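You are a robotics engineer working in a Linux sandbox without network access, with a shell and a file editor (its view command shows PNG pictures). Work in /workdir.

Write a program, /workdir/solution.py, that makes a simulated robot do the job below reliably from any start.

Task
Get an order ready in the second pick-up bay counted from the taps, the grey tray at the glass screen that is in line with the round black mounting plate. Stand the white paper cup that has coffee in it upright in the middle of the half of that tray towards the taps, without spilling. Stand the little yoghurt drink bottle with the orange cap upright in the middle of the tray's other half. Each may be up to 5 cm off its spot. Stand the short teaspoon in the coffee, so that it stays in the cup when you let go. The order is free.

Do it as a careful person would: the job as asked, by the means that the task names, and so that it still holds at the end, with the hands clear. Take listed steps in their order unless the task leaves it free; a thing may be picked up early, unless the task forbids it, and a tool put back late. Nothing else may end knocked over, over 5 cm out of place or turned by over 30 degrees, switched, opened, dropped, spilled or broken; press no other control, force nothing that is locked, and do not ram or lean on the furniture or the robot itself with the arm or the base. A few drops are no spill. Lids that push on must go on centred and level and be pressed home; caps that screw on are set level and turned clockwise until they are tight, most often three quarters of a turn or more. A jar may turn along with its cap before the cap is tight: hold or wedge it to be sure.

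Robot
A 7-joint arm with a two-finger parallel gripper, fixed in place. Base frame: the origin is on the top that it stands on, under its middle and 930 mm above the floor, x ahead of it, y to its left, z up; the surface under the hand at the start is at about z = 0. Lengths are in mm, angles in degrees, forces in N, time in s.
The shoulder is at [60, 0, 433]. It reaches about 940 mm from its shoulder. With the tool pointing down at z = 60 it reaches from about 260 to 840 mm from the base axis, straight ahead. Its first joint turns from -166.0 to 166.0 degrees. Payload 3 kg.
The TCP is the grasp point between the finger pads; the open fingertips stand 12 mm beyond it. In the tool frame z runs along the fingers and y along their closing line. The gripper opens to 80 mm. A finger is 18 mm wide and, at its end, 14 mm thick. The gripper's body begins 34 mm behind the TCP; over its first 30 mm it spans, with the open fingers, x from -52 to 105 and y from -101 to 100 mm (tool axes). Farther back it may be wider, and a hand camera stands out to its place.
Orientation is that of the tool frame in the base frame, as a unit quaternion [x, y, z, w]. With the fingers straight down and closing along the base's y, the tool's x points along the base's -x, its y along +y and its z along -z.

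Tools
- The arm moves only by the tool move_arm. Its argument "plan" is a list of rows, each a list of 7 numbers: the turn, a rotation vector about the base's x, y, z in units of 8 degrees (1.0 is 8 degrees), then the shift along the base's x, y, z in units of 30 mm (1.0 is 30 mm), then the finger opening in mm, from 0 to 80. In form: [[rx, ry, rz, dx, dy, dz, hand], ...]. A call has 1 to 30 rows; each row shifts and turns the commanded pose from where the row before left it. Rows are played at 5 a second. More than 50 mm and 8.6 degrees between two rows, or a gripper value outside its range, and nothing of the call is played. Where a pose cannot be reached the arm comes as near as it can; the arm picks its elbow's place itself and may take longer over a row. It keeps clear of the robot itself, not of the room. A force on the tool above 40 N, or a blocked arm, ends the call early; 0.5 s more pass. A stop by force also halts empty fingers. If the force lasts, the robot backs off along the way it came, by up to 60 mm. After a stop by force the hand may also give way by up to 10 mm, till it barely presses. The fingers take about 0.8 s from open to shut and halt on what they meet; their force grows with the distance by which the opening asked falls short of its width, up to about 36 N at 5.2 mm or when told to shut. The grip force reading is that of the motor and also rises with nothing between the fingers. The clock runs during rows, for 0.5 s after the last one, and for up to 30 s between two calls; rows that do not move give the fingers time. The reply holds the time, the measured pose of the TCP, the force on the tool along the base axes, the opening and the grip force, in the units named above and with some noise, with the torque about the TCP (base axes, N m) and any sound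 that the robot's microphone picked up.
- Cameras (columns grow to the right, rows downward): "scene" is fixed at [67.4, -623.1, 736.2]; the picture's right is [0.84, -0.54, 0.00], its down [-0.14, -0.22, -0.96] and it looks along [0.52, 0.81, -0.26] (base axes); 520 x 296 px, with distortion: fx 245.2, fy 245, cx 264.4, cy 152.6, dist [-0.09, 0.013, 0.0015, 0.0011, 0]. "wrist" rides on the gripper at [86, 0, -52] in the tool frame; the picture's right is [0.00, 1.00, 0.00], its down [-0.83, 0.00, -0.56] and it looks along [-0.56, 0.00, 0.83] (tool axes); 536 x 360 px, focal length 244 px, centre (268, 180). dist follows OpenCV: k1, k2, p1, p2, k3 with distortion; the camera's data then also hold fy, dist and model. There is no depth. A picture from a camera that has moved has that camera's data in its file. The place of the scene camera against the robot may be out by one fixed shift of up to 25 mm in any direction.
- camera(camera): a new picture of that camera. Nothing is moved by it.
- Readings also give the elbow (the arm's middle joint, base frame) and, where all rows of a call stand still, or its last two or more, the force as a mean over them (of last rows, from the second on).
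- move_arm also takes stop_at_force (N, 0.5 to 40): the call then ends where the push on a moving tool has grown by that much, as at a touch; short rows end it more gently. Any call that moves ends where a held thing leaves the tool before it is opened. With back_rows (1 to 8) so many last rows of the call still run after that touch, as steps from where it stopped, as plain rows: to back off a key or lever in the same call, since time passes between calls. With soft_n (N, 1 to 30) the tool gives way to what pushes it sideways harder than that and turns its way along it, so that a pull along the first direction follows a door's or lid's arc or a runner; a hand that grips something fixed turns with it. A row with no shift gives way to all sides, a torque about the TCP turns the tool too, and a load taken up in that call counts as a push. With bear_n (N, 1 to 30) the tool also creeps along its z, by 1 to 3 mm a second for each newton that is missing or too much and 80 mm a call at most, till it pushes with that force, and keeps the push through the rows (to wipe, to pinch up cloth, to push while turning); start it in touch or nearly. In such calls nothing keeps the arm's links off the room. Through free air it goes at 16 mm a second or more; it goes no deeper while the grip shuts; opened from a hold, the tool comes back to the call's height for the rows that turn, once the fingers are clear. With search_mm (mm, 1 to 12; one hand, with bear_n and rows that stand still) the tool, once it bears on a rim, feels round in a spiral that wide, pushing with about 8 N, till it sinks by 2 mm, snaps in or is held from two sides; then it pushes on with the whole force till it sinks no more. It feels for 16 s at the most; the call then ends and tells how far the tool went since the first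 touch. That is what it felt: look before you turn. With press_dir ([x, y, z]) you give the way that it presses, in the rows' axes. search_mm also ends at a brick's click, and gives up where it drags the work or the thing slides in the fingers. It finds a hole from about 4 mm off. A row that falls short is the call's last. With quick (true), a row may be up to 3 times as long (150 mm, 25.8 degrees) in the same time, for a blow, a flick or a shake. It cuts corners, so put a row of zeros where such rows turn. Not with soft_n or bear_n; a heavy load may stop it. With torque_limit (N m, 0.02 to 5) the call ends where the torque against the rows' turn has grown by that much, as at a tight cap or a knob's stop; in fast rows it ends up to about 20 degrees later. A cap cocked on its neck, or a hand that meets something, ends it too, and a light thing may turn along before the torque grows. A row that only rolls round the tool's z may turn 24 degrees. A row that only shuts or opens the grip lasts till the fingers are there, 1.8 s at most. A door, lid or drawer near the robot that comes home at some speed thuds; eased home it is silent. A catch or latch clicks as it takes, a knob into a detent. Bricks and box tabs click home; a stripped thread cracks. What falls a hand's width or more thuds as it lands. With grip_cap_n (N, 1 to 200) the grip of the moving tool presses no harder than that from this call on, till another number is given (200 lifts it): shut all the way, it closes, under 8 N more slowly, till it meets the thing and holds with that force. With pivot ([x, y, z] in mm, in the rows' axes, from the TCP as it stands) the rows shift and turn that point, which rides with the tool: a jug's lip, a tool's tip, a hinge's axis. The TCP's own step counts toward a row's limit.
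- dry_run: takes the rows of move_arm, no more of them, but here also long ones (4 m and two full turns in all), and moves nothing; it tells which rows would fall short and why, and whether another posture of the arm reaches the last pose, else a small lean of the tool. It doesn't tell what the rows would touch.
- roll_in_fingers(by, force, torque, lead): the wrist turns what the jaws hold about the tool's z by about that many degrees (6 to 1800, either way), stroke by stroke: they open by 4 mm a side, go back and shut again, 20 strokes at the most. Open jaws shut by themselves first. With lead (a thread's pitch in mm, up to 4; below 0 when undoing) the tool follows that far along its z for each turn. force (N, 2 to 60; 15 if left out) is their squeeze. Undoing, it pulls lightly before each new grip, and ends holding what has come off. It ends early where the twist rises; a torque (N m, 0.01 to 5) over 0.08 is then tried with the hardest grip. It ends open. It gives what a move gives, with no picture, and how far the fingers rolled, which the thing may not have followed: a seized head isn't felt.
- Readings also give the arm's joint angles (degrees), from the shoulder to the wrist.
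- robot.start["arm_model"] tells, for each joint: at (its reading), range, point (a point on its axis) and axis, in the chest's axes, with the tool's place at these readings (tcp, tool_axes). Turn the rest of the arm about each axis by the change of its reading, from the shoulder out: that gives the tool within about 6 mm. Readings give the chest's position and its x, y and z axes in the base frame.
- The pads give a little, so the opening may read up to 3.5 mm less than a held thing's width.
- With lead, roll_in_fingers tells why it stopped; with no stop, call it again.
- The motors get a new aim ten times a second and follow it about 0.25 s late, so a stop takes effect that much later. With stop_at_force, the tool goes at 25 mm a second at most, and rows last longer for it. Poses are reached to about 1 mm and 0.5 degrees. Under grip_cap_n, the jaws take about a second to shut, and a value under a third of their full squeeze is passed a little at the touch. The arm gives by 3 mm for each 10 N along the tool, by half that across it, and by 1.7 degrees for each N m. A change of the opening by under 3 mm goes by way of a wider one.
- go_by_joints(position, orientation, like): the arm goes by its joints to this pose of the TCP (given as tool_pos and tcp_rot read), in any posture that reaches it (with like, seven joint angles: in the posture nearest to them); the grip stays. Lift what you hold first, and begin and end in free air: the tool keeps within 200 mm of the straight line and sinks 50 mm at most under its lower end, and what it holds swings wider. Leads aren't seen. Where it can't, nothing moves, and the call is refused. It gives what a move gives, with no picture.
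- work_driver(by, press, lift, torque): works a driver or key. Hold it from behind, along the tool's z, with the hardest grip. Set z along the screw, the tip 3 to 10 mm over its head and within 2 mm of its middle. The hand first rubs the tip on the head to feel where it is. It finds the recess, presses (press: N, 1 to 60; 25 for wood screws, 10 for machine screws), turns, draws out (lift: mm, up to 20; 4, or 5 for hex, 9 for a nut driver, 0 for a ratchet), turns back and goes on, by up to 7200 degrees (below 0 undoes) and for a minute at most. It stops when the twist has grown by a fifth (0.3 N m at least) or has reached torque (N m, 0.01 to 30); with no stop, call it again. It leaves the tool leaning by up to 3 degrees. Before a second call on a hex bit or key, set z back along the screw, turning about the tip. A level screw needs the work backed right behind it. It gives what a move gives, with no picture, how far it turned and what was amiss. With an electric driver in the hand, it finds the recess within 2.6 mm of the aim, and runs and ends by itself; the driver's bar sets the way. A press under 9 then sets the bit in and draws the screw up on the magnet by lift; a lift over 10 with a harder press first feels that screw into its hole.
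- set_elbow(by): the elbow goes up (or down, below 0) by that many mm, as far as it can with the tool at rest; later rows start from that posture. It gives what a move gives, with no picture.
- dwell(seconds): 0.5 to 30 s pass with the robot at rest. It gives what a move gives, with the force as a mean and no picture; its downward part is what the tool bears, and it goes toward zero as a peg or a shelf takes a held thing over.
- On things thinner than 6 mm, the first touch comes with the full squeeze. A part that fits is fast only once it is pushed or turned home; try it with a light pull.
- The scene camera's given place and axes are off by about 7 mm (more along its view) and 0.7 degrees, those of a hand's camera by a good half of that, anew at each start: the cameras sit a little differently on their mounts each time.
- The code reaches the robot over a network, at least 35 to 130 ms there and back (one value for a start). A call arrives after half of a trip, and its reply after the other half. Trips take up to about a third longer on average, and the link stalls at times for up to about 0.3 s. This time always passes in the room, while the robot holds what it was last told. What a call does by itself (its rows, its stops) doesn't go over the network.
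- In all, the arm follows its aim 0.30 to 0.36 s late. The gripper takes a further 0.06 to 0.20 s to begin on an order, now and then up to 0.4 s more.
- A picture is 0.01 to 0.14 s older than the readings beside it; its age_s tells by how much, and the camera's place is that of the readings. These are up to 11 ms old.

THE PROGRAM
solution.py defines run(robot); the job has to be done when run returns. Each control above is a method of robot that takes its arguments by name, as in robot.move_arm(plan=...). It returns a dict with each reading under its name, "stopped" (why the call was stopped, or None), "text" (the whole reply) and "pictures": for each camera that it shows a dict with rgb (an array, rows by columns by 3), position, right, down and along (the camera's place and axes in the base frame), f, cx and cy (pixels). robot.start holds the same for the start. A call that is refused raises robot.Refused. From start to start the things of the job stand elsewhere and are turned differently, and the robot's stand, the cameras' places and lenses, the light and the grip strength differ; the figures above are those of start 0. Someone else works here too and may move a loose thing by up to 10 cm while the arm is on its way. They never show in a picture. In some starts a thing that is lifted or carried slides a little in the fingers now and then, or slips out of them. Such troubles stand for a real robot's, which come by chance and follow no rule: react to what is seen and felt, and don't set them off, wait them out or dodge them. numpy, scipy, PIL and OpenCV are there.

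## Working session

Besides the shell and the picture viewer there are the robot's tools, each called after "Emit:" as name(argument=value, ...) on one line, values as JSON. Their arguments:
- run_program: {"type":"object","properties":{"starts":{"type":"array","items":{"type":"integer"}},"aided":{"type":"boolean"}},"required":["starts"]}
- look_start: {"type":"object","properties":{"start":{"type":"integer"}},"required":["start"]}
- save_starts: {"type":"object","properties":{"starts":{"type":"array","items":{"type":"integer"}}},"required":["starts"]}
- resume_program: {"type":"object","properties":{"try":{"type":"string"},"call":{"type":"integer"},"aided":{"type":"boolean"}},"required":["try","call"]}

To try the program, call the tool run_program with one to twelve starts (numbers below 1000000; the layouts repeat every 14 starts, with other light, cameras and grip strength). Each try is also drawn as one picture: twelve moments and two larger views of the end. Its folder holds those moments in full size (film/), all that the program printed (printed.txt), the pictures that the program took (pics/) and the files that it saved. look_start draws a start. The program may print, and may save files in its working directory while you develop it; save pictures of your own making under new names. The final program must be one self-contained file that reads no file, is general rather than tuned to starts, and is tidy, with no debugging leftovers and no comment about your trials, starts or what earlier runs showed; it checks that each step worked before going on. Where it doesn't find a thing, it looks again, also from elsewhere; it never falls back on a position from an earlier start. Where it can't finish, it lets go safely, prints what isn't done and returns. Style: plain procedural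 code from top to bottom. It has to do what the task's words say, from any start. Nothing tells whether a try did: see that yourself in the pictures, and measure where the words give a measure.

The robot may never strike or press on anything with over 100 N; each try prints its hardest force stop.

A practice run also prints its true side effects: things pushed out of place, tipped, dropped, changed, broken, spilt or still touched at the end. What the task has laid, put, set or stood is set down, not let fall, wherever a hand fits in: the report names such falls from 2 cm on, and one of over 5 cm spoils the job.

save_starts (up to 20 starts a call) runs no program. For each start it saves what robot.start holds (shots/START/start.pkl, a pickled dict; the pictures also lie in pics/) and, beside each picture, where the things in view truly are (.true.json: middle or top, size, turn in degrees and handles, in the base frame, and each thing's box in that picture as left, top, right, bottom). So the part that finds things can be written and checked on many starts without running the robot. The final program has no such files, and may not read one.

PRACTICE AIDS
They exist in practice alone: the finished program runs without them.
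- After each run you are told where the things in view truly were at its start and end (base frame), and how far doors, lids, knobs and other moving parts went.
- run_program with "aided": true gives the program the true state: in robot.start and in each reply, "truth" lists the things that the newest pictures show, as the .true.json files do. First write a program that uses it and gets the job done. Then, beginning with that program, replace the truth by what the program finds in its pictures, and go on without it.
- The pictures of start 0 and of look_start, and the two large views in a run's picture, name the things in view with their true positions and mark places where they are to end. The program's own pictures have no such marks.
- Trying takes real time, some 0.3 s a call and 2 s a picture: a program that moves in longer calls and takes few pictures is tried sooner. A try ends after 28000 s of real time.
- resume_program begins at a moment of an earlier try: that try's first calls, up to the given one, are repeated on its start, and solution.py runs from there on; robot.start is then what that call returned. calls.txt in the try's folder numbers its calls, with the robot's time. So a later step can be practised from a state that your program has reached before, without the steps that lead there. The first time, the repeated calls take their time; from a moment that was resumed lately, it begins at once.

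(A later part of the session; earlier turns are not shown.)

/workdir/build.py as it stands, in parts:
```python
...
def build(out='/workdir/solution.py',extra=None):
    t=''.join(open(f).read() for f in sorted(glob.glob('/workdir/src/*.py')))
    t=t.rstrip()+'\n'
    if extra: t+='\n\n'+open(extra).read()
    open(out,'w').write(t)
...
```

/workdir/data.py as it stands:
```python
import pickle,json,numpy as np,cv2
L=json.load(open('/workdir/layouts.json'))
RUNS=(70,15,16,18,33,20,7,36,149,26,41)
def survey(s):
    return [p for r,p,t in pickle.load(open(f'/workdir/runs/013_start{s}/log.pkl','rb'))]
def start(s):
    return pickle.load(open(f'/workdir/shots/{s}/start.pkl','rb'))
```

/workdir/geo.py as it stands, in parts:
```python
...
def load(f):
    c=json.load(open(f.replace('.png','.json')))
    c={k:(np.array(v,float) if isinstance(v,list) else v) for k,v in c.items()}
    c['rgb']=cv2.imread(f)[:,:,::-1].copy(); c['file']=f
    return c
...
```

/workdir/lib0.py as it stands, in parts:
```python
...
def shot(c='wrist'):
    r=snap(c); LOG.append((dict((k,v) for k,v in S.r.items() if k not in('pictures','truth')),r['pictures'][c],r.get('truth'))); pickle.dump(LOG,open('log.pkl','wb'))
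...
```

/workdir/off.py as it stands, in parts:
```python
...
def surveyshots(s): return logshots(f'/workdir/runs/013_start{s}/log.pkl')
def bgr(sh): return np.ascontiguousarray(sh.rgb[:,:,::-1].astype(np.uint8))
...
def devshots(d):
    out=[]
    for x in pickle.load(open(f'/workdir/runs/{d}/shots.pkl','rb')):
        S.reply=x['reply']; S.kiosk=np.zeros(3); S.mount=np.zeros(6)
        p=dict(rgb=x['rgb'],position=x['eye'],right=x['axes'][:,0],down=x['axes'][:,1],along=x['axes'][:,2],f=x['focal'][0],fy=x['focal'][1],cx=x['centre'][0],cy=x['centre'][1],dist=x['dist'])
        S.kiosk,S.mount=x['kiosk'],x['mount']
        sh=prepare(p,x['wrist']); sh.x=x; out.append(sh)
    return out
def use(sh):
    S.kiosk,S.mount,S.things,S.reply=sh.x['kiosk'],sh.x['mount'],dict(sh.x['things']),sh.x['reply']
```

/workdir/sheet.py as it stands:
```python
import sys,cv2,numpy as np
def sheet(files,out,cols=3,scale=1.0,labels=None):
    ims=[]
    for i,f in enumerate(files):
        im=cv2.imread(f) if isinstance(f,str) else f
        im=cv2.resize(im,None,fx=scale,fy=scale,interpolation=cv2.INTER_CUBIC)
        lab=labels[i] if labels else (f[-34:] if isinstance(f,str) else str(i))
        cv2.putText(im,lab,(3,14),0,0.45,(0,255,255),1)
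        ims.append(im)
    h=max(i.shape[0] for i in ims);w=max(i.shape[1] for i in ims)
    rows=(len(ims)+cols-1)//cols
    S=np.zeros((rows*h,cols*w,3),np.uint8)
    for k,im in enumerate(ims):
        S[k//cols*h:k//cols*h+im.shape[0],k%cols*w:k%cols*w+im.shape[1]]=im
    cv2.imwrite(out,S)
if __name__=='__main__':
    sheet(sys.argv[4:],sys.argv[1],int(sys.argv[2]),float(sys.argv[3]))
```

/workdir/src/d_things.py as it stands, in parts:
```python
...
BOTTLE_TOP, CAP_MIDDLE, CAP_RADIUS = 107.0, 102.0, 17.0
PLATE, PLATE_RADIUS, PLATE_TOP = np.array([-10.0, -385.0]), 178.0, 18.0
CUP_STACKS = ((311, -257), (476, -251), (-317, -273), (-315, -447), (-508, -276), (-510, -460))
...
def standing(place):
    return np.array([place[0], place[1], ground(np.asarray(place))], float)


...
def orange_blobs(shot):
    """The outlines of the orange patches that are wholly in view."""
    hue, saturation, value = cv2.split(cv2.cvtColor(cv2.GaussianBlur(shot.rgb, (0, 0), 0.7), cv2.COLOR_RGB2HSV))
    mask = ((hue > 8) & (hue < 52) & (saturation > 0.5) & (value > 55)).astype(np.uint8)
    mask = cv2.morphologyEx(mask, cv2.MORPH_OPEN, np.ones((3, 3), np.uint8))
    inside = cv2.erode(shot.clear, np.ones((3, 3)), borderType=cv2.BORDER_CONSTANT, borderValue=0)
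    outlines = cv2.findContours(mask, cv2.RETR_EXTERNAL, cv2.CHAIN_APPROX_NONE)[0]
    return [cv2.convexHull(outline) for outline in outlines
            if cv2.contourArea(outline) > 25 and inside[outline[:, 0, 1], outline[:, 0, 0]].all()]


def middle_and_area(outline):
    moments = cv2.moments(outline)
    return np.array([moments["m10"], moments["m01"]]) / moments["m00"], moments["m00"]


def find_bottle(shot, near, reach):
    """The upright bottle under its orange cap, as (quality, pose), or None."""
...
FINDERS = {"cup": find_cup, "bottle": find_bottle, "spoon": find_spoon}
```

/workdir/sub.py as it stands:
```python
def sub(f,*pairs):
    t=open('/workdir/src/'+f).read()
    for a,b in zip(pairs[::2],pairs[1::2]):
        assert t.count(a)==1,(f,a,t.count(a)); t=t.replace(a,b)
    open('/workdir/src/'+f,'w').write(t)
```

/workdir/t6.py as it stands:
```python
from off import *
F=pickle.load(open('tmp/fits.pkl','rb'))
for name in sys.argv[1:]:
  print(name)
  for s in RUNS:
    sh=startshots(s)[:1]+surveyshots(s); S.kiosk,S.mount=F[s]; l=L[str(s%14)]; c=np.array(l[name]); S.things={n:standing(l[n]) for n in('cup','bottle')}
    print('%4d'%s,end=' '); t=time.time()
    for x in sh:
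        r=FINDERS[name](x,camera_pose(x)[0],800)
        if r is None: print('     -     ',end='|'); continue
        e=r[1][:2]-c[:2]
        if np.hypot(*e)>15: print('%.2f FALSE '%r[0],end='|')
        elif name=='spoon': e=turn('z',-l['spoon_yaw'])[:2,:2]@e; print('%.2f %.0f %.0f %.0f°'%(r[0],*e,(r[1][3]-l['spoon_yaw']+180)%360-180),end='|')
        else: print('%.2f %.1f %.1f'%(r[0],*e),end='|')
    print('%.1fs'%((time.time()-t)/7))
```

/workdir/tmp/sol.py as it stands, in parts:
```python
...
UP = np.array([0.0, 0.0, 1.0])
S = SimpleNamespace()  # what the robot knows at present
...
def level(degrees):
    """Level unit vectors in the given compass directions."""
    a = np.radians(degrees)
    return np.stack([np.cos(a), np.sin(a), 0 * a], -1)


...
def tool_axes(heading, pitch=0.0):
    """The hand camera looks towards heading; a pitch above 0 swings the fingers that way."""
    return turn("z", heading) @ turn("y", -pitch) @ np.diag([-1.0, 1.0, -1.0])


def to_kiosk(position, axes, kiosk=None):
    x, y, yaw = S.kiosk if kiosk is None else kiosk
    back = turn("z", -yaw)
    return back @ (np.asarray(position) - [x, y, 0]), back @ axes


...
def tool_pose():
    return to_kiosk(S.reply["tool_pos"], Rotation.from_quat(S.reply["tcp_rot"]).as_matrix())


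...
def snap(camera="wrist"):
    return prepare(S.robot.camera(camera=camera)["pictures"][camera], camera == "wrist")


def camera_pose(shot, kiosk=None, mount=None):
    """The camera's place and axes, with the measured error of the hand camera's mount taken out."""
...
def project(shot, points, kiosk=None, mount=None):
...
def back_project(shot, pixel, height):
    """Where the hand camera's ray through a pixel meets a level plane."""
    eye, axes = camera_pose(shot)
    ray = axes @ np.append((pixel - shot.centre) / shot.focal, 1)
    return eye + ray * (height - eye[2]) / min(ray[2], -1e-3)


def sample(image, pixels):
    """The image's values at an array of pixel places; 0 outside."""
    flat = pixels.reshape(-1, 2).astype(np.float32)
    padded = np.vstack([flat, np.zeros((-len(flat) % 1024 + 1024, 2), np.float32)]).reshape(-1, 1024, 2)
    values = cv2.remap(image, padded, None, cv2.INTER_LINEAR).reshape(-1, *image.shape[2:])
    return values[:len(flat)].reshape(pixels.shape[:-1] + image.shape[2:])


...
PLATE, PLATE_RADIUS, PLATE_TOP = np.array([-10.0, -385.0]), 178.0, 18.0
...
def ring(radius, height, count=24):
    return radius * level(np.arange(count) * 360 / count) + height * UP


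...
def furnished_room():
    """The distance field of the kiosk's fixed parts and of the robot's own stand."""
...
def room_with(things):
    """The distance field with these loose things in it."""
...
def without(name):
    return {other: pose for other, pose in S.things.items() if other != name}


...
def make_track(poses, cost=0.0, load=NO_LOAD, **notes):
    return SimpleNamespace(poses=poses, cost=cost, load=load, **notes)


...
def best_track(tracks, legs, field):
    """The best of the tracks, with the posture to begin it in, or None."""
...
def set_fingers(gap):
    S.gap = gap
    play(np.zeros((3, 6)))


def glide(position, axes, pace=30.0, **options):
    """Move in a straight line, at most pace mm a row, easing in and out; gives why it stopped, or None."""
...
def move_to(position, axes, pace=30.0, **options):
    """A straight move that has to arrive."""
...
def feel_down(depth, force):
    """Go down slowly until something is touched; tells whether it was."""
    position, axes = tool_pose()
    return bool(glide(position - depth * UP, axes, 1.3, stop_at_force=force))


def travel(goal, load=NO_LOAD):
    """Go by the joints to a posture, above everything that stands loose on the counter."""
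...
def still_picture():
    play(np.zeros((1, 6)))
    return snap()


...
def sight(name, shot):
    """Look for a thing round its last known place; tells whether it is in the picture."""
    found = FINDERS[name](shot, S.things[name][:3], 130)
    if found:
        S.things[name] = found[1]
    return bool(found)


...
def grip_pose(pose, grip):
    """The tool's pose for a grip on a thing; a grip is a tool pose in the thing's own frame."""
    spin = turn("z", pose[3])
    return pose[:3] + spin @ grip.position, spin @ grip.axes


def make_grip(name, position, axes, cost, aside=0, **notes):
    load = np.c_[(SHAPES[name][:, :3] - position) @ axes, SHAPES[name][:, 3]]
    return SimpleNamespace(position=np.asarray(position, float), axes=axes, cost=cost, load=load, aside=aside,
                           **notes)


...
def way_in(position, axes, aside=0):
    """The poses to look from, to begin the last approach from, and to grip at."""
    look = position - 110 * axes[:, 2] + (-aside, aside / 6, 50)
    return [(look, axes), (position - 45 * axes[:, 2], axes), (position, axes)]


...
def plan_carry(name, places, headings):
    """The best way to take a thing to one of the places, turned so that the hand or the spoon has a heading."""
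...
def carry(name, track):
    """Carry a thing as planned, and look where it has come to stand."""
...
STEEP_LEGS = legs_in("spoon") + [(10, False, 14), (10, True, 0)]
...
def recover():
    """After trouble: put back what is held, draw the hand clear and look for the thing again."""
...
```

View /workdir/tmp/a.png

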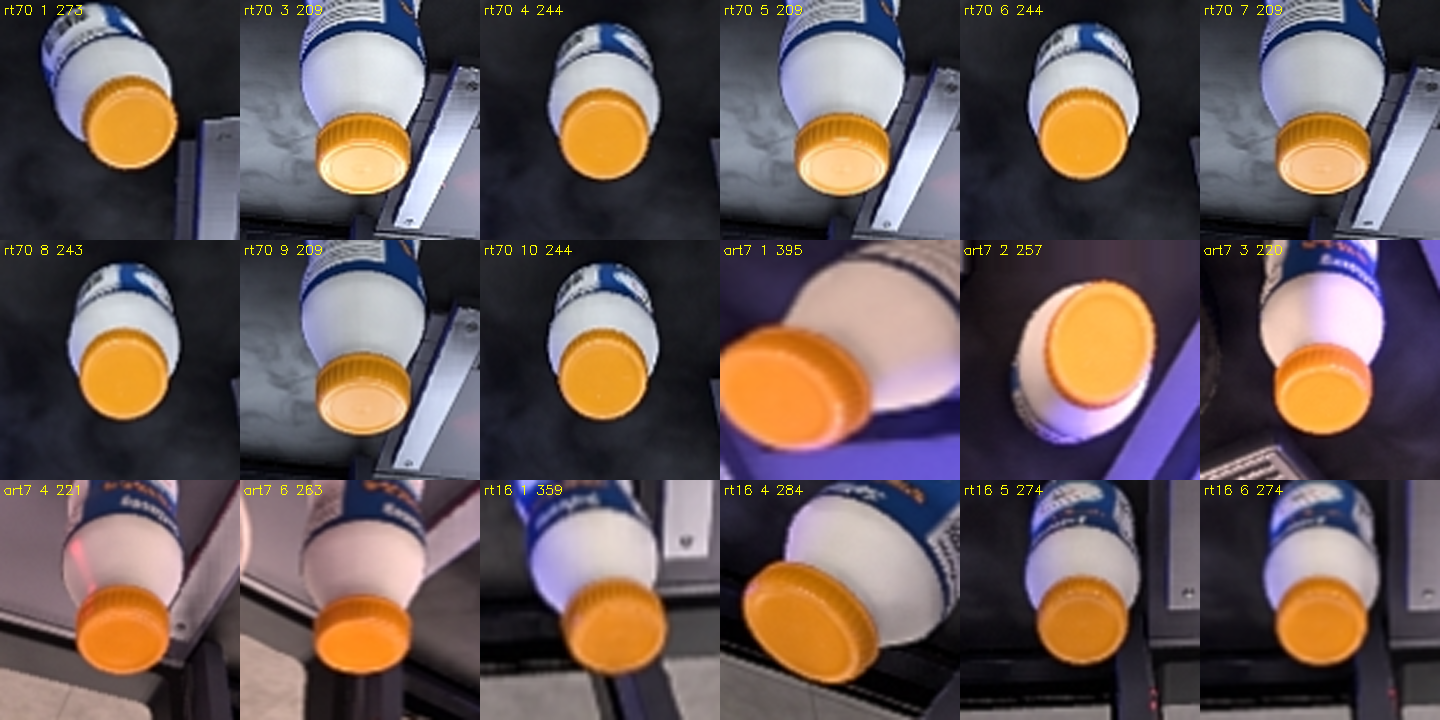

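```bash
cd /workdir && python3 - <<'E'
from sub import sub
sub('d_things.py','''    """The outlines of the orange patches that are wholly in view."""''','''    """The outlines of the orange patches that are wholly in view, with and without their glaring parts."""''',
'''    mask = ((hue > 8) & (hue < 52) & (saturation > 0.5) & (value > 55)).astype(np.uint8)
    mask = cv2.morphologyEx(mask, cv2.MORPH_OPEN, np.ones((3, 3), np.uint8))
    inside = cv2.erode(shot.clear, np.ones((3, 3)), borderType=cv2.BORDER_CONSTANT, borderValue=0)
    outlines = cv2.findContours(mask, cv2.RETR_EXTERNAL, cv2.CHAIN_APPROX_NONE)[0]
    return [cv2.convexHull(outline) for outline in outlines
            if cv2.contourArea(outline) > 25 and inside[outline[:, 0, 1], outline[:, 0, 0]].all()]
''','''    inside = cv2.erode(shot.clear, np.ones((3, 3)), borderType=cv2.BORDER_CONSTANT, borderValue=0)
    orange, blobs = (hue > 8) & (hue < 56) & (value > 55), []
    for pale in (1.0, 0.4, 0.3, 0.2):
        mask = orange & ((saturation > 0.5) | (saturation > pale) & (value > 200))
        mask = cv2.morphologyEx(mask.astype(np.uint8), cv2.MORPH_OPEN, np.ones((3, 3), np.uint8))
        for outline in cv2.findContours(mask, cv2.RETR_EXTERNAL, cv2.CHAIN_APPROX_NONE)[0]:
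            columns, rows = outline[:, 0].T
            vivid = saturation[rows.min():rows.max() + 1, columns.min():columns.max() + 1] > 0.55
            if cv2.contourArea(outline) > 25 and inside[rows, columns].all() and vivid.mean() > 0.12:
                blobs.append(cv2.convexHull(outline))
    return blobs
''')
E
cat > t13.py <<'E'
from off import *
for d in sys.argv[2:]:
    shs=devshots(d); name=sys.argv[1]; print(d,end=': ')
    for i,sh in enumerate(shs):
        use(sh)
        r=FINDERS[name](sh,camera_pose(sh)[0],650)
        if r: print(i,'%.2f'%r[0],r[1],end=' | ')
    print()
E
python3 t13.py bottle 015_start70 015_start7 015_start16; python3 t6.py bottle; python3 -c "
from data import *
for k in '0','2','7': print(L[k]['bottle'])"
```

```text
015_start70: 1 0.95 [ 177.7 -137.1    0.     0. ] | 3 0.89 [ 178.2 -135.4    0.     0. ] | 4 0.97 [ 177.4 -131.6    0.     0. ] | 5 0.89 [ 178.1 -135.1    0.     0. ] | 6 0.99 [ 177.6 -131.8    0.     0. ] | 7 0.88 [ 178.3 -135.5    0.     0. ] | 8 0.99 [ 177.4 -131.7    0.     0. ] | 9 0.88 [ 178.  -135.1    0.     0. ] | 10 0.98 [ 177.7 -131.5    0.     0. ] | 
015_start7: 1 0.95 [ 499.3 -117.4    0.     0. ] | 2 0.94 [ 496.8 -114.3    0.     0. ] | 3 0.98 [ 500.2 -115.3    0.     0. ] | 4 0.97 [-54.7 -21.5   4.    0. ] | 6 0.94 [-54.5 -21.2   4.    0. ] | 12 0.97 [-55.  -20.3   4.    0. ] | 14 0.99 [-55.5 -20.2   4.    0. ] | 16 0.99 [-55.5 -20.4   4.    0. ] | 
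015_start16: 1 0.99 [163.8   4.5   0.    0. ] | 4 0.98 [165.1   5.5   0.    0. ] | 5 1.00 [164.2   6.9   0.    0. ] | 6 0.98 [164.7   7.3   0.    0. ] | 7 0.99 [164.6   7.3   0.    0. ] | 8 0.99 [164.6   7.3   0.    0. ] | 
bottle
  70 0.83 -1.9 -1.1|0.92 -1.5 -1.5|     -     |0.94 -1.6 -0.6|0.98 -1.8 0.2|     -     |0.98 0.1 -0.7|0.0s
  15      -     |0.84 -0.8 -1.6|     -     |     -     |     -     |0.95 -1.5 -1.2|     -     |0.0s
  16 0.89 1.0 0.7|0.96 -1.1 -0.1|     -     |     -     |     -     |     -     |0.98 0.3 0.4|0.0s
  18 0.88 -1.2 -3.6|0.94 -2.1 -1.5|     -     |     -     |0.96 -1.5 -1.7|     -     |     -     |0.0s
  33 0.80 -0.3 -2.4|0.78 -0.5 -1.1|     -     |     -     |0.92 -0.0 -0.3|0.90 -1.2 0.4|     -     |0.0s
  20 0.88 -0.9 0.5|0.98 -1.5 0.3|     -     |0.87 -2.8 0.7|0.96 -1.1 0.8|     -     |0.97 -2.3 0.9|0.0s
   7      -     |0.88 -2.5 -3.1|     -     |     -     |     -     |0.94 -2.3 -2.2|     -     |0.0s
  36 0.98 -0.1 2.0|0.91 -0.8 -0.1|     -     |     -     |0.95 -0.6 0.5|     -     |0.95 -0.5 0.3|0.0s
 149 0.98 -1.6 -1.8|0.97 -1.6 -1.4|     -     |0.98 -1.7 -0.9|0.99 -1.3 -0.8|     -     |0.98 0.1 -0.4|0.0s
  26      -     |0.80 -4.2 -0.5|     -     |     -     |     -     |0.92 -2.8 0.5|     -     |0.0s
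  41      -     |0.72 -3.5 -0.1|     -     |     -     |     -     |0.87 -2.7 0.1|     -     |0.0s
[178.89801564019652, -132.2289680818844, 52.0]
[165.46298679765212, 7.071067811865456, 52.0]
[500.63160108007565, -115.96551211459382, 52.0]
```

```bash
cd /workdir && grep -v "travel dq" runs/015_start7/dev.txt | cut -c1-150 | tail -62; python3 -c "
from data import *
print(L['7'])"; python3 -c "
import json
d=json.load(open('/workdir/shots/7/pics/000_scene.true.json')) if __import__('os').path.exists('/workdir/shots/7/pics/000_scene.true.json') else None
print([x for x in (d if isinstance(d,list) else d.get('things',d)) if 'spoon' in str(x)])"
```

```text
102 STOP stopped in row 8: the force on the tool changed by as much as was asked; the commanded pose now lies on the row's line, as far along as the t
102 feel True [15.3, -43.0, 104.6]
112 snap 6
112 sight cup True [ 44. -18.   4.   0.]
112 CARRY spoon room 17 merit 41 p [  99. -147.   12.] head 102 tilt nan q [ 48.  15.  18. 148. -14.  18.  21.] lift 15 goal [ -60. -300.   18.  270.]
121 snap 7
121 sight spoon True [ 100. -153.    0.  283.]
134 STOP stopped in row 8: the force on the tool changed by as much as was asked; the commanded pose now lies on the row's line, as far along as the t
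134 feel True [98.6, -148.5, 12.5]
137 shut 5.5 39.5 [ 100. -148.   13.]
139   at [  98. -149.   45.] 5.5 [0.4, -0.7, -0.9]
142   at [  19. -220.   45.] 5.5 [0.2, -1.1, -0.4]
144   at [ -60. -222.   44.] 5.4 [0.5, -0.4, -0.5]
146   at [ -62. -295.   46.] 5.4 [-0.3, 0.0, -0.5]
150 STOP stopped in row 11: the force on the tool changed by as much as was asked; the commanded pose now lies on the row's line, as far along as the 
150 feel True [-57.8, -294.4, 28.5]
164 snap 8
164 sight spoon True [ -59. -298.   18.  271.]
164 dip 41.0 room 18 merit 43 p [ 47. -37. 168.] head 100 tilt 35 q [   2.   35.   63.  129. -102.   28.   89.]
164 STEEP room 18 merit 47 p [ -60. -248.   33.] head 91 tilt 36 q [ 66.  33.  15. 114.  13.  65.  26.]
168 snap 9
168 sight spoon True [ -58. -298.   18.  271.]
177 STOP stopped in row 9: the force on the tool changed by as much as was asked; the commanded pose now lies on the row's line, as far along as the t
177 feel True [-60.1, -248.7, 31.1]
180 shut 0.1 31.0 [ -60. -249.   32.]
180 RECOVER spoon
194 snap 10
194 sight spoon True [ -93. -370.   18.  272.]
194 dip 41.0 room 18 merit 41 p [ 47. -37. 168.] head 100 tilt 35 q [   4.   33.   61.  129. -102.   26.   90.]
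194 STEEP room 18 merit 48 p [ -95. -320.   33.] head 92 tilt 36 q [ 72.  29.  17. 122.  17.  60.  29.]
198 snap 11
198 sight spoon True [ -94. -371.   18.  273.]
211 STOP stopped in row 9: the force on the tool changed by as much as was asked; the commanded pose now lies on the row's line, as far along as the t
211 feel True [-95.5, -320.8, 31.1]
214 shut 0.0 28.8 [ -95. -321.   33.]
214 RECOVER spoon
231 snap 12
231 sight spoon True [ -87. -372.   18.  271.]
231 dip 41.0 room 18 merit 46 p [ 47. -37. 168.] head 100 tilt 35 q [  -7.   51.   75.  130. -108.   43.   84.]
231 STEEP room 18 merit 48 p [ -88. -322.   33.] head 91 tilt 36 q [ 20.  64.  68. 122. -37.  67.  68.]
234 snap 13
234 sight spoon True [ -88. -371.   18.  272.]
244 STOP stopped in row 9: the force on the tool changed by as much as was asked; the commanded pose now lies on the row's line, as far along as the t
244 feel True [-89.6, -320.3, 31.2]
246 shut 7.7 40.2 [ -90. -320.   31.]
248   at [ -89. -321.   58.] 7.7 [0.4, -0.2, -0.3]
251 STOP stopped in row 9: the held thing left the tool; the commanded pose is now the measured one [ -91. -269.  150.]  [[1.0, -0.0001, 0.0], [0.0001
251 RECOVER spoon
255 snap 14
255 sight spoon True [ -87. -359.   18.  272.]
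255 dip 41.0 room 18 merit 46 p [ 47. -37. 168.] head 100 tilt 35 q [ -10.   60.   79.  131. -112.   51.   81.]
255 STEEP room 18 merit 48 p [ -90. -309.   33.] head 92 tilt 36 q [ 21.  67.  69. 119. -40.  70.  68.]
258 snap 15
258 sight spoon True [ -89. -357.   18.  272.]
271 STOP stopped in row 9: the force on the tool changed by as much as was asked; the commanded pose now lies on the row's line, as far along as the t
271 feel True [-90.3, -306.6, 31.3]
274 shut 7.9 39.9 [ -90. -307.   31.]
276   at [ -92. -307.   59.] 7.9 [0.5, 0.4, -0.2]
279 STOP stopped in row 10: the held thing left the tool; the commanded pose is now the measured one [ -95. -247.  166.]  axes: [[1.0, 0.0, 0.0], [0.0
279 RECOVER spoon
283 snap 16
283 sight spoon True [ -92. -319.   18.  271.]
{'starts': [7], 'o': [259.0, 582.0], 'yaw': -45.0, 'base': [228.39549032325482, -594.6768029778865], 'cup': [757.3113626507924, -9.192388155425192, 55.0], 'bottle': [500.63160108007565, -115.96551211459382, 52.0], 'spoon': [101.11626970967629, -153.44217151748083, 7.0], 'spoon_yaw': -77.0, 'spoon_tilt': 0}
[{'name': 'teaspoon', 'centre': [222.0, 402.0, 7.0], 'size': [140.0, 29.0, 14.0], 'yaw': -122.0, 'tilt': 0, 'foot_top_z': [0.0, 14.0], 'handles': [[232.0, 418.0, 7.0]], 'box': [292, 242, 338, 253]}]
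```

```bash
cd /workdir && cat x1.py | head -30; cat build.py; grep -n " 16[0-9]\.\| 17[0-9]\." runs/015_start7/calls.txt | cut -c1-120 | head -20; head -3 runs/015_start7/calls.txt | cut -c1-200; grep kiosk runs/015_start7/dev.txt | cut -c1-120
```

```text
def run(robot):
    np.set_printoptions(precision=1,suppress=True,linewidth=200)
    S.robot,S.reply,S.gap,S.things,S.held=robot,robot.start,80,{},None
    S.kiosk,S.mount,S.random=np.zeros(3),np.zeros(6),np.random.default_rng(0)
    find_kiosk()
    print(S.kiosk,S.mount,{k:v for k,v in S.things.items()},S.reply['time_s'])
    out=[]
    for h,th,side,z in ((90,31,1,97),(90,38,1,99),(90,44,1,101),(75,38,1,99),(60,38,1,99),(105,38,-1,99),(120,38,-1,99),(90,38,1,112),(90,20,1,97),(90,0,0,130),(90,40,0,178),(90,40,0,70),(60,20,1,97)):
        A=turn('z',h)@turn('x',7*side)@tool_axes(0,th)
        p=np.array([0,-75,z*1.]); tr=make_track([(p+[0,-40,110],A),(p,A),(p+[0,85,0],A)])
        far=np.full(S.room.shape,120,np.uint8); add_solid(far,(-900,-1100,-20),(1000,200,0))
        for st in CUP_STACKS: add_post(far,st,49,0,152)
        tr=best_track([tr],[(20,False,0)]*3,far)
        if tr is None: print(h,th,'no'); continue
        travel(tr.joints); set_fingers(20); move_to(p,A)
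        ys=np.arange(-75,60,1.); rooms=balls_room(S.room,np.c_[0*ys,ys,z+0*ys],A,np.vstack([HAND_BALLS,finger_balls(20)])); y0=ys[np.argmax(rooms<0)]
        move_to(np.array([0,y0-14,z]),A,10,stop_at_force=3)
        st=glide(np.array([0,y0+22,z]),A,1.0,stop_at_force=2.5) or glide(np.array([0,y0+45,z]),A,1.0,stop_at_force=2.5)
        q,R=tool_pose(); play(np.zeros((3,6)))
        print(h,th,side,z,'model',y0,'real',q,bool(st),turn('z',-S.kiosk[2])@S.reply['mean force'])
        move_to(p,A); move_to(p+[0,-40,110],A)
import glob
def build(out='/workdir/solution.py',extra=None):
    t=''.join(open(f).read() for f in sorted(glob.glob('/workdir/src/*.py')))
    t=t.rstrip()+'\n'
    if extra: t+='\n\n'+open(extra).read()
    open(out,'w').write(t)
if __name__=='__main__':
    import sys
    build(extra=sys.argv[1] if len(sys.argv)>1 else None)
81:81 160.3 s move_arm
82:82 162.0 s move_arm
83:83 163.7 s move_arm
84:84 163.8 s camera
85:85 165.7 s go_by_joints
86:86 167.2 s go_by_joints
87:87 168.1 s move_arm
88:88 168.2 s camera
89:89 170.0 s move_arm
90:90 172.3 s move_arm
91:91 174.9 s move_arm
92:92 177.3 s move_arm
93:93 178.4 s move_arm
1 4.5 s go_by_joints
2 6.5 s go_by_joints
3 7.4 s move_arm
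16 kiosk [257.9, 581.8, -44.8] [-1.3, 1.6, -3.6, 0.0, 0.2, -0.3] {'cup': array([757.,  -8.,   0.,   0.]), 'bottle': arra
```

```bash
cd /workdir && cat > mkx.py <<'E'
# mkx.py body.py rundir shotindex : build solution with state restored from a dev run
import sys,pickle,build,numpy as np
body,d,i=sys.argv[1:4]
x=pickle.load(open(f'/workdir/runs/{d}/shots.pkl','rb'))[int(i)]
s=int(d.split('start')[1])
import os
st=pickle.load(open(f'/workdir/shots/{s if os.path.exists(f"/workdir/shots/{s}") else 7}/start.pkl','rb'))
am={k:np.asarray(v).tolist() for k,v in st['arm_model'].items()}
pre=open('dev.py').read()+f'''
def restore(robot):
    S.robot,S.reply,S.gap,S.held,S.spoon_in=robot,robot.start,80,None,False
    robot.start.setdefault('arm_model',{am!r})
    S.kiosk,S.mount,S.random=np.array({x['kiosk'].tolist()}),np.array({x['mount'].tolist()}),np.random.default_rng(0)
    S.things={{k:np.array(v) for k,v in {({k:v.tolist() for k,v in x['things'].items()})!r}.items()}}
    S.room=furnished_room()
def true(name):
    for t in S.reply.get('truth',[]):
        if name in t['name']:
            return to_kiosk(t['centre'],np.eye(3))[0].round(1).tolist(),'yaw %.0f'%((t['yaw']-S.kiosk[2])%360),'tilt',t.get('tilt'),t.get('foot_top_z')
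'''
open('tmp/x.py','w').write(pre+open(body).read())
build.build(extra='tmp/x.py')
E
cat > x2.py <<'E'
def run(robot):
    restore(robot)
    for lean,along,lift in ((36,-50,0),(36,-42,0),(36,-32,0),(42,-32,0),(42,-22,0),(30,-42,0),(36,-42,.7)):
      try:
        tips = 12 * np.cos(np.radians(lean)) + 9 * np.sin(np.radians(lean))
        grip = make_grip("spoon", (along, 0, tips), tool_axes(180, -lean), 0, lean=lean)
        def mk():
            look, near, (position, axes) = way_in(*grip_pose(S.things['spoon'], grip))
            return make_track([look, near, (position, axes), (position + 25 * UP, axes), look],0,grip.load)
        tr=best_track([mk()],STEEP_LEGS,room_with(without('spoon')))
        travel(tr.joints); sight('spoon',still_picture()); print('--',lean,along,lift,S.things['spoon'],true('teaspoon'))
        tr=mk(); position,axes=tr.poses[2]
        set_fingers(28); move_to(*tr.poses[1]); move_to(position+7*UP,axes); feel_down(14,2.5)
        z0=tool_pose()[0][2]; f0=S.reply['ft_force']
        if lift: glide(tool_pose()[0] + lift * UP, axes, 1.0)
        set_fingers(0); p0=tool_pose()[0]; print('touch %.1f'%z0,f0,'shut %.1f'%p0[2],S.reply['finger_gap'],S.reply['ft_force'])
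        snap(); print('  gripped',true('teaspoon'))
        for h in (25,70,130):
            st=glide(p0+h*UP,axes,10); snap(); print('  ',h,st and st[:40],S.reply['finger_gap'],true('teaspoon'))
            if S.reply['finger_gap']<2: break
        if S.reply['finger_gap']>2:
            glide(p0+25*UP,axes,10); glide(p0+1*UP,axes,3,stop_at_force=4)
        set_fingers(24); move_to(*tr.poses[1]); move_to(*tr.poses[0]); set_fingers(80); sight('spoon',snap())
      except Trouble as e: print(e)
E
python3 mkx.py x2.py 015_start7 8
```

```text
(no output)
```

Emit:
resume_program(try="015_start7", call=84, aided=true)

```text
start 7: the program ran to its end; ended at 405 s after 159 calls; force stops 0; side effects: none; picture: runs/016_start7/film.png
truly, at the start (base frame, mm): large paper cup middle [788.0, 40.0, 55.0], turned -125.0 degrees; second pick-up bay top [259.0, 582.0, 4.0], turned 135.0 degrees; yoghurt drink middle [531.0, 146.0, 52.0], turned 165.0 degrees; teaspoon middle [222.0, 402.0, 7.0], turned -122.0 degrees; clear plastic cup middle [297.0, 181.0, 85.0], turned -135.0 degrees; clear plastic cup middle [297.0, 181.0, 77.0], turned -67.0 degrees; clear plastic cup middle [297.0, 181.0, 69.0], turned 0.0 degrees; clear plastic cup middle [297.0, 181.0, 61.0], turned 68.0 degrees
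truly, at the end (base frame, mm): 
truly, parts that move: second hatch shutter slides from 0 (shut) to 158 (open) mm: 0 at the start, 0 to 0 on the way, 0 at the end
-- 36 -50 0 [ -59. -298.   18.  270.] None
touch 31.4 [-0.9, -0.2, 0.0] shut 31.3 0.1 [-1.0, -0.4, 0.0]
  gripped None
   25 None 0.1 ([-93.2, -371.5, 23.0], 'yaw 271', 'tilt', 13, [13.0, 34.0])
-- 36 -42 0 [ -94. -371.   18.  273.] None
touch 31.2 [1.0, 0.5, 0.7] shut 31.2 6.9 [0.3, -0.1, -0.1]
  gripped None
   25 None 6.9 ([-93.9, -370.8, 49.0], 'yaw 271', 'tilt', 13, [38.0, 59.0])
   70 stopped in row 9: the held thing left th 0.1 ([-159.6, -354.3, 23.0], 'yaw 248', 'tilt', 18, [12.0, 35.0])
-- 36 -32 0 [-161. -354.   18.  244.] None
touch 31.2 [-0.8, 0.2, 1.1] shut 31.5 6.3 [0.9, -0.4, 0.4]
  gripped None
   25 None 6.3 ([-159.6, -355.7, 49.0], 'yaw 248', 'tilt', 16, [38.0, 60.0])
   70 stopped in row 9: the held thing left th 0.0 ([-147.5, -335.2, 23.0], 'yaw 244', 'tilt', 18, [12.0, 35.0])
-- 42 -32 0 [-149. -334.   18.  241.] None
touch 31.3 [0.2, -0.3, 0.7] shut 31.2 6.3 [-0.4, -0.8, 0.6]
  gripped None
   25 None 6.3 ([-146.8, -334.5, 48.0], 'yaw 244', 'tilt', 16, [37.0, 59.0])
   70 None 6.3 None
   130 None 6.3 None
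-- 42 -22 0 [-150. -334.   18.  241.] None
touch 31.2 [0.1, 0.0, 0.9] shut 31.4 5.7 [-0.3, 0.0, 1.4]
  gripped None
   25 None 5.7 ([-148.9, -332.4, 47.0], 'yaw 244', 'tilt', 19, [34.0, 59.0])
   70 None 6.0 None
   130 None 6.0 None
-- 30 -42 0 [-147. -333.   18.  245.] None
touch 31.2 [1.0, -0.3, 0.4] shut 31.3 6.7 [0.2, -0.8, -0.3]
  gripped None
   25 None 6.7 ([-147.5, -333.8, 47.0], 'yaw 244', 'tilt', 13, [36.0, 58.0])
   70 None 6.7 ([-146.8, -333.1, 94.0], 'yaw 243', 'tilt', 13, [83.0, 105.0])
   130 None 6.7 None
-- 36 -42 0.7 [-146. -332.   18.  245.] None
touch 31.2 [-0.2, 0.0, 0.5] shut 32.2 6.6 [-0.5, -0.9, 0.2]
  gripped None
   25 None 6.6 ([-147.5, -333.8, 48.0], 'yaw 244', 'tilt', 13, [36.0, 59.0])
   70 None 6.6 ([-148.2, -333.1, 93.0], 'yaw 243', 'tilt', 14, [82.0, 104.0])
   130 stopped in row 11: the held thing left t 0.2 None
```

```bash
cd /workdir && cat src/c_kiosk.py | head -40; cat > t14.py <<'E'
from off import *
shs=devshots('015_start7'); ims=[]
for i in (0,8,9,12):
    sh=shs[i]; use(sh); im=cv2.resize(bgr(sh),None,fx=1.5,fy=1.5,interpolation=cv2.INTER_CUBIC)
    im=(255*(im/255.)**.6).astype(np.uint8)
    for p in project(sh,ring(PLATE_RADIUS,PLATE_TOP,60)+[*PLATE,0]): cv2.circle(im,tuple(int(v) for v in (p+.5)*1.5-.5),1,(0,255,0),-1)
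    ims.append(im)
cv2.imwrite('tmp/a.png',np.vstack([np.hstack(ims[:2]),np.hstack(ims[2:])]))
E
python3 t14.py
```

```text
# ---------------------------------------------------------------- finding the kiosk

BAYS = (535.0, 0.0, -535.0)  # counted from the taps; the outer two are lit blue
TRAY_TOP = 4.0


def kiosk_edges(spacing):
    """Points along the kiosk's marked edges, and the directions to their bright sides."""
    edges = [((590, -560), (726, -560), 19), ((726, -560), (726, -195), 21),  # drip tray
             ((726, -195), (590, -195), 19), ((590, -195), (590, -560), 19),
             ((-800, 15), (780, 15), 177.5)]  # ledge
    for bay in BAYS:
        tray = [((-98, -80), (98, -80), 2.5), ((98, 84.3), (-98, 84.3), 5),  # front and back
                ((90, -60.3), (-90, -60.3), 3.5), ((-90, -44.8), (90, -44.8), 2),  # slot
                ((95.5, -49), (95.5, -56), 3.5), ((-95.5, -56), (-95.5, -49), 3.5),
                ((134, -75), (134, 50), 4), ((-134, 50), (-134, -75), 4)]  # sides
        edges += [((a[0] + bay, a[1]), (b[0] + bay, b[1]), z) for a, b, z in tray]
    points, inward = [], []
    for a, b, z in edges:
        a, b = np.append(a, z), np.append(b, z)
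        count = max(round(np.linalg.norm(b - a) / spacing), 1)
        points += [a + (k + 0.5) / count * (b - a) for k in range(count)]
        inward += [np.cross(UP, unit(b - a))] * count
    return np.array(points), np.array(inward)


def top_view_features(shots, height, half, step):
    """Edge directions and blueness on a level plane round the robot, seen from above."""
    ground = plane_grid((-half, -half), (half, half), step, height)
    total, count = 0, 0
    for shot in shots:
        pixels = project(shot, ground, kiosk=np.zeros(3))
        seen = cv2.erode(sample(shot.clear, pixels), np.ones((5, 5)))
        light = sample(cv2.GaussianBlur(shot.light, (0, 0), 1.0), pixels)
        gx, gy = cv2.Sobel(light, cv2.CV_32F, 1, 0) / 8, cv2.Sobel(light, cv2.CV_32F, 0, 1) / 8
        rgb = sample(shot.rgb, pixels)
        blue = np.clip((rgb[..., 2] - rgb[..., :2].max(-1)) / (rgb[..., 2] + 40) * 4 - 0.6, 0, 1)
        size = np.hypot(gx, gy) + 0.08
        total, count = total + np.stack([gx / size * seen, gy / size * seen, blue * seen]), count + seen
```

View /workdir/tmp/a.png

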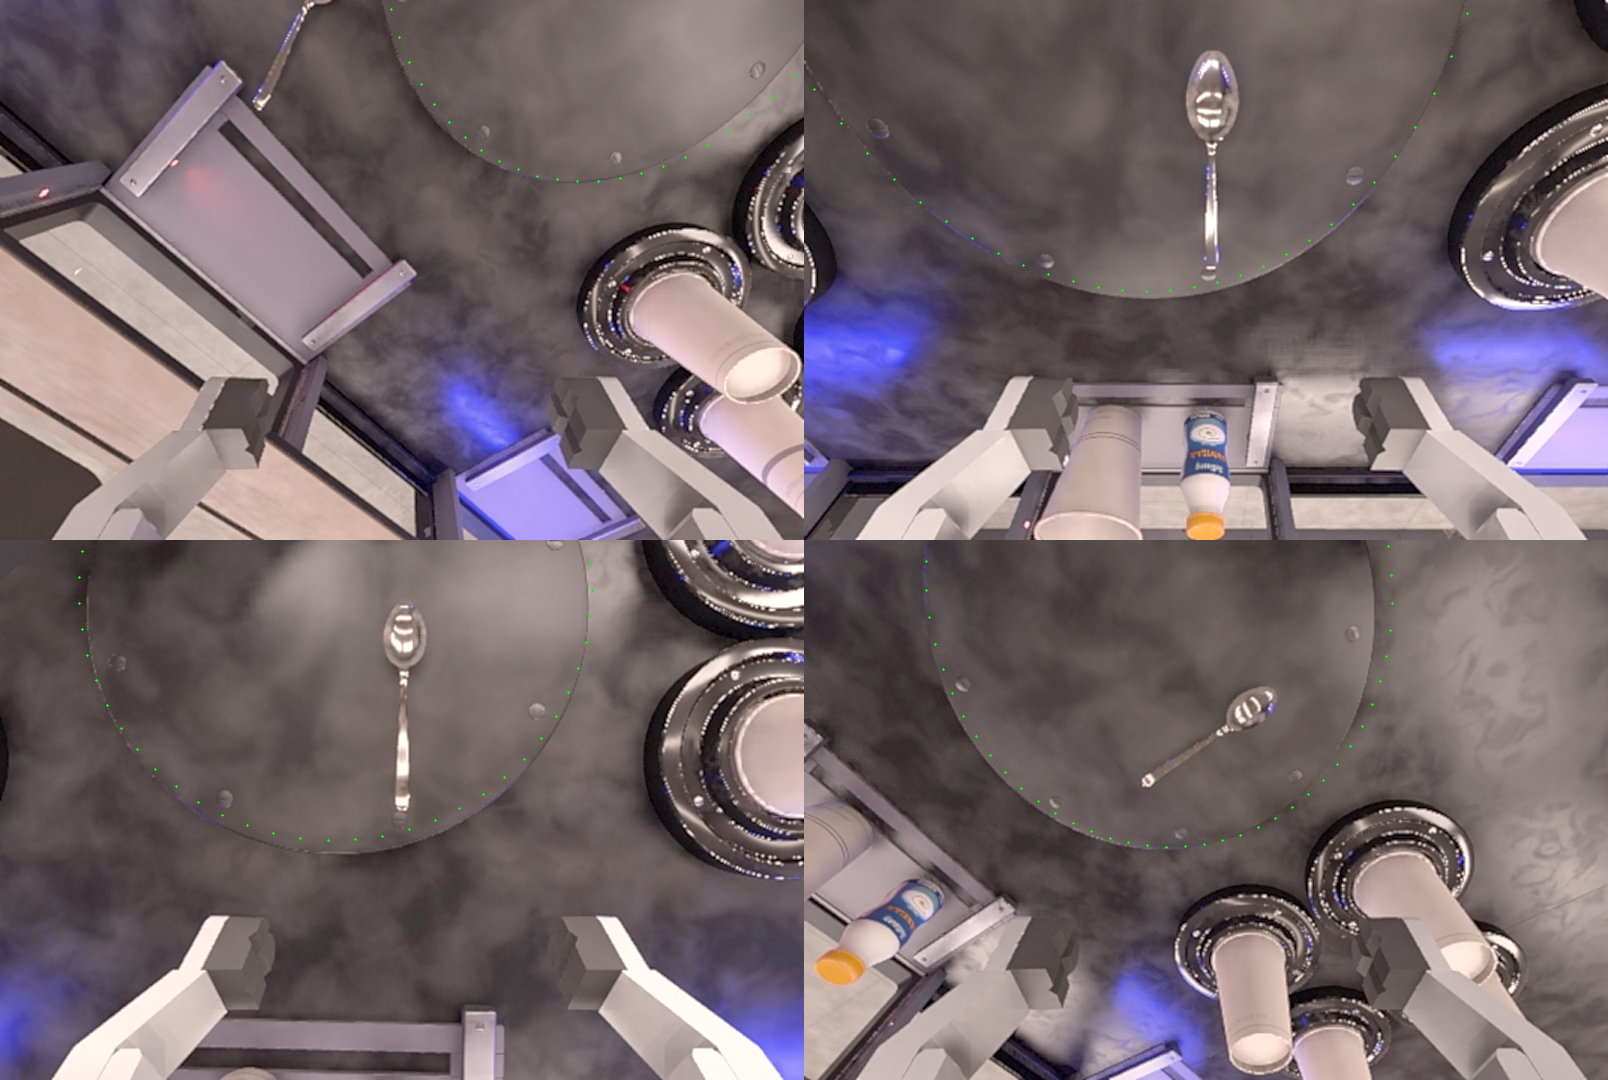

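```bash
cd /workdir && cat > t15.py <<'E'
from off import *
from scipy.optimize import minimize
shs=[s for s in devshots('015_start7') if s.wrist]
sel=[shs[i] for i in (7,8,9,10,11,12,13,14,15,16)]
for sh in sel:
    l=cv2.GaussianBlur(sh.light,(0,0),.8); sh.g=np.minimum(np.hypot(cv2.Sobel(l,5,1,0),cv2.Sobel(l,5,0,1)),.5)*sh.clear
use(sel[0])
def sc(v): return sum(sample(sh.g,project(sh,ring(v[2],v[3],200)+[v[0],v[1],0])).mean() for sh in sel)
best=sorted([(sc((x,y,r,18)),x,y,r) for x in range(-12,9,2) for y in range(-390,-364,2) for r in range(170,183,2)])[::-1][:5]; print(best)
r=minimize(lambda v:-sc(v),[*best[0][1:],18],method='Nelder-Mead',options=dict(initial_simplex=np.array([*best[0][1:],18.])+np.vstack([np.zeros(4),np.eye(4)*1.5]))); print(r.x,r.fun)
for i,pts,off in ((8,((878,128),(1046,261),(1208,275),(1355,176)),(804,0)),(9,((117,663),(225,798),(400,820),(536,711),(555,543)),(0,540))):
    for p in pts:
        q=back_project(shs[i],(np.array(p)-off+.5)/1.5-.5,18)[:2]; d=q-r.x[:2]; print(q,np.hypot(*d).round(1),np.degrees(np.arctan2(d[1],d[0])).round(1))
E
python3 t15.py
```

```text
[(np.float32(2.1815326), -12, -374, 174), (np.float32(2.11762), -12, -372, 174), (np.float32(2.0469837), -10, -374, 174), (np.float32(2.0062745), -12, -372, 172), (np.float32(1.914829), -10, -372, 174)]
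[ -11.1 -372.8  174.1   17. ] -2.2929582595825195
[ 139.  -327.4] 156.8 16.8
[  61.6 -234.5] 156.2 62.3
[ -57.6 -222.8] 157.1 107.2
[-150.5 -300. ] 157.3 152.4
[ 139.  -325.4] 157.4 17.5
[  61.1 -234.2] 156.3 62.5
[ -58.4 -222.2] 157.9 107.4
[-150.1 -299.4] 157.2 152.1
[-161.8 -418.1] 157.4 -163.3
```

```bash
cd /workdir && cat > t16.py <<'E'
from off import *
F=pickle.load(open('tmp/fits.pkl','rb'))
for s in RUNS:
    sel=[x for x in surveyshots(s) if x.wrist]; S.kiosk,S.mount=F[s]
    for sh in sel:
        l=cv2.GaussianBlur(sh.light,(0,0),.8); sh.g=np.minimum(np.hypot(cv2.Sobel(l,5,1,0),cv2.Sobel(l,5,0,1)),.5)*sh.clear
    def sc(v): return sum(sample(sh.g,project(sh,ring(v[2],v[3],200)+[v[0],v[1],0])).mean() for sh in sel)
    best=sorted([(round(float(sc((x,y,174.5,17.5))),2),x,y) for x in range(-20,0,2) for y in range(-385,-361,2)])[::-1]; print(s,best[0],best[len(best)//2][0])
E
python3 t16.py
```

```text
70 (0.63, -10, -373) 0.37
15 (0.61, -10, -373) 0.36
16 (0.64, -8, -375) 0.39
18 (0.61, -8, -373) 0.38
33 (0.55, -8, -373) 0.34
20 (0.65, -10, -373) 0.38
7 (0.61, -8, -373) 0.37
36 (0.65, -10, -373) 0.4
149 (0.61, -8, -375) 0.37
26 (0.61, -10, -373) 0.37
41 (0.61, -10, -373) 0.36
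```

```bash
cd /workdir && python3 - <<'E'
from sub import sub
sub('d_things.py','np.array([-10.0, -385.0]), 178.0, 18.0','np.array([-10.0, -373.0]), 174.5, 18.0')
E
cat > x2.py <<'E'
def stage():
  for k in range(4):
    pose=np.append(standing(PLATE+(PLATE_RADIUS-35)*level(84.5)[:2]),264.5)
    if np.linalg.norm((S.things['spoon']-pose)[:2])<4 and abs(S.things['spoon'][3]-pose[3])<12: return
    try: carry('spoon',plan_carry('spoon',[pose],[pose[3:]]))
    except Trouble as e: print(e); S.subject='spoon'; recover()
def run(robot):
    restore(robot)
    for lean,along,z in ((45,-55,6),(45,-55,6),(45,-55,6),(50,-55,5),(50,-55,5),(40,-55,5),(45,-52,4),(45,-58,4)):
      try:
        stage()
        grip = make_grip("spoon", (along, 0, z), tool_axes(180, -lean), 0, lean=lean)
        def mk():
            look, near, (position, axes) = way_in(*grip_pose(S.things['spoon'], grip))
            return make_track([look, near, (position, axes), (position + 25 * UP, axes), look],0,grip.load)
        tr=best_track([mk()],STEEP_LEGS,room_with(without('spoon')))
        if tr is None: print(lean,'no plan'); continue
        travel(tr.joints); sight('spoon',still_picture()); print('--',lean,along,z,S.things['spoon'],true('teaspoon'))
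        tr=mk(); position,axes=tr.poses[2]
        set_fingers(28); move_to(*tr.poses[1]); print(sight('spoon',snap()),S.things['spoon']); move_to(position,axes,stop_at_force=3)
        set_fingers(0); p0=tool_pose()[0]; print('shut %.1f'%p0[2],S.reply['finger_gap'],S.reply['ft_force'])
        snap()
        for h in (25,70,130):
            st=glide(p0+h*UP,axes,10); snap(); print('  ',h,st and st[:40],S.reply['finger_gap'],true('teaspoon'))
            if S.reply['finger_gap']<2: break
        if S.reply['finger_gap']>2:
            glide(p0+25*UP,axes,10); glide(p0+1*UP,axes,3,stop_at_force=4)
        set_fingers(24); move_to(*tr.poses[1]); move_to(*tr.poses[0]); set_fingers(80); sight('spoon',snap())
      except Trouble as e: print(e)
E
python3 mkx.py x2.py 015_start7 8
```

```text
(no output)
```

Emit:
resume_program(try="015_start7", call=84, aided=true)

```text
start 7: the program ran to its end; ended at 304 s after 77 calls; force stops 0; side effects: none; picture: runs/017_start7/film.png
truly, at the start (base frame, mm): large paper cup middle [788.0, 40.0, 55.0], turned -125.0 degrees; second pick-up bay top [259.0, 582.0, 4.0], turned 135.0 degrees; yoghurt drink middle [531.0, 146.0, 52.0], turned 165.0 degrees; teaspoon middle [222.0, 402.0, 7.0], turned -122.0 degrees; clear plastic cup middle [297.0, 181.0, 85.0], turned -135.0 degrees; clear plastic cup middle [297.0, 181.0, 77.0], turned -67.0 degrees; clear plastic cup middle [297.0, 181.0, 69.0], turned 0.0 degrees; clear plastic cup middle [297.0, 181.0, 61.0], turned 68.0 degrees
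truly, at the end (base frame, mm): large paper cup middle [278.0, 538.0, 59.0], turned -113.0 degrees; second pick-up bay top [259.0, 582.0, 4.0], turned 135.0 degrees; yoghurt drink middle [206.0, 607.0, 56.0], turned -55.0 degrees; teaspoon middle [92.0, 412.0, 22.0], turned -142.0 degrees; lid middle [206.0, 607.0, 106.0], turned -55.0 degrees; clear plastic cup middle [297.0, 181.0, 85.0], turned -135.0 degrees; clear plastic cup middle [297.0, 181.0, 77.0], turned -67.0 degrees; clear plastic cup middle [297.0, 181.0, 69.0], turned 0.0 degrees; clear plastic cup middle [297.0, 181.0, 61.0], turned 68.0 degrees; second hatch shutter middle [321.0, 644.0, 79.0], slid to 0.0 (shut 0.0, open 158.0)
truly, parts that move: second hatch shutter slides from 0 (shut) to 158 (open) mm: 0 at the start, 0 to 0 on the way, 0 at the end
the fingers missed the spoon
the spoon slipped out of the fingers
45 no plan
45 no plan
45 no plan
50 no plan
50 no plan
40 no plan
45 no plan
45 no plan
```

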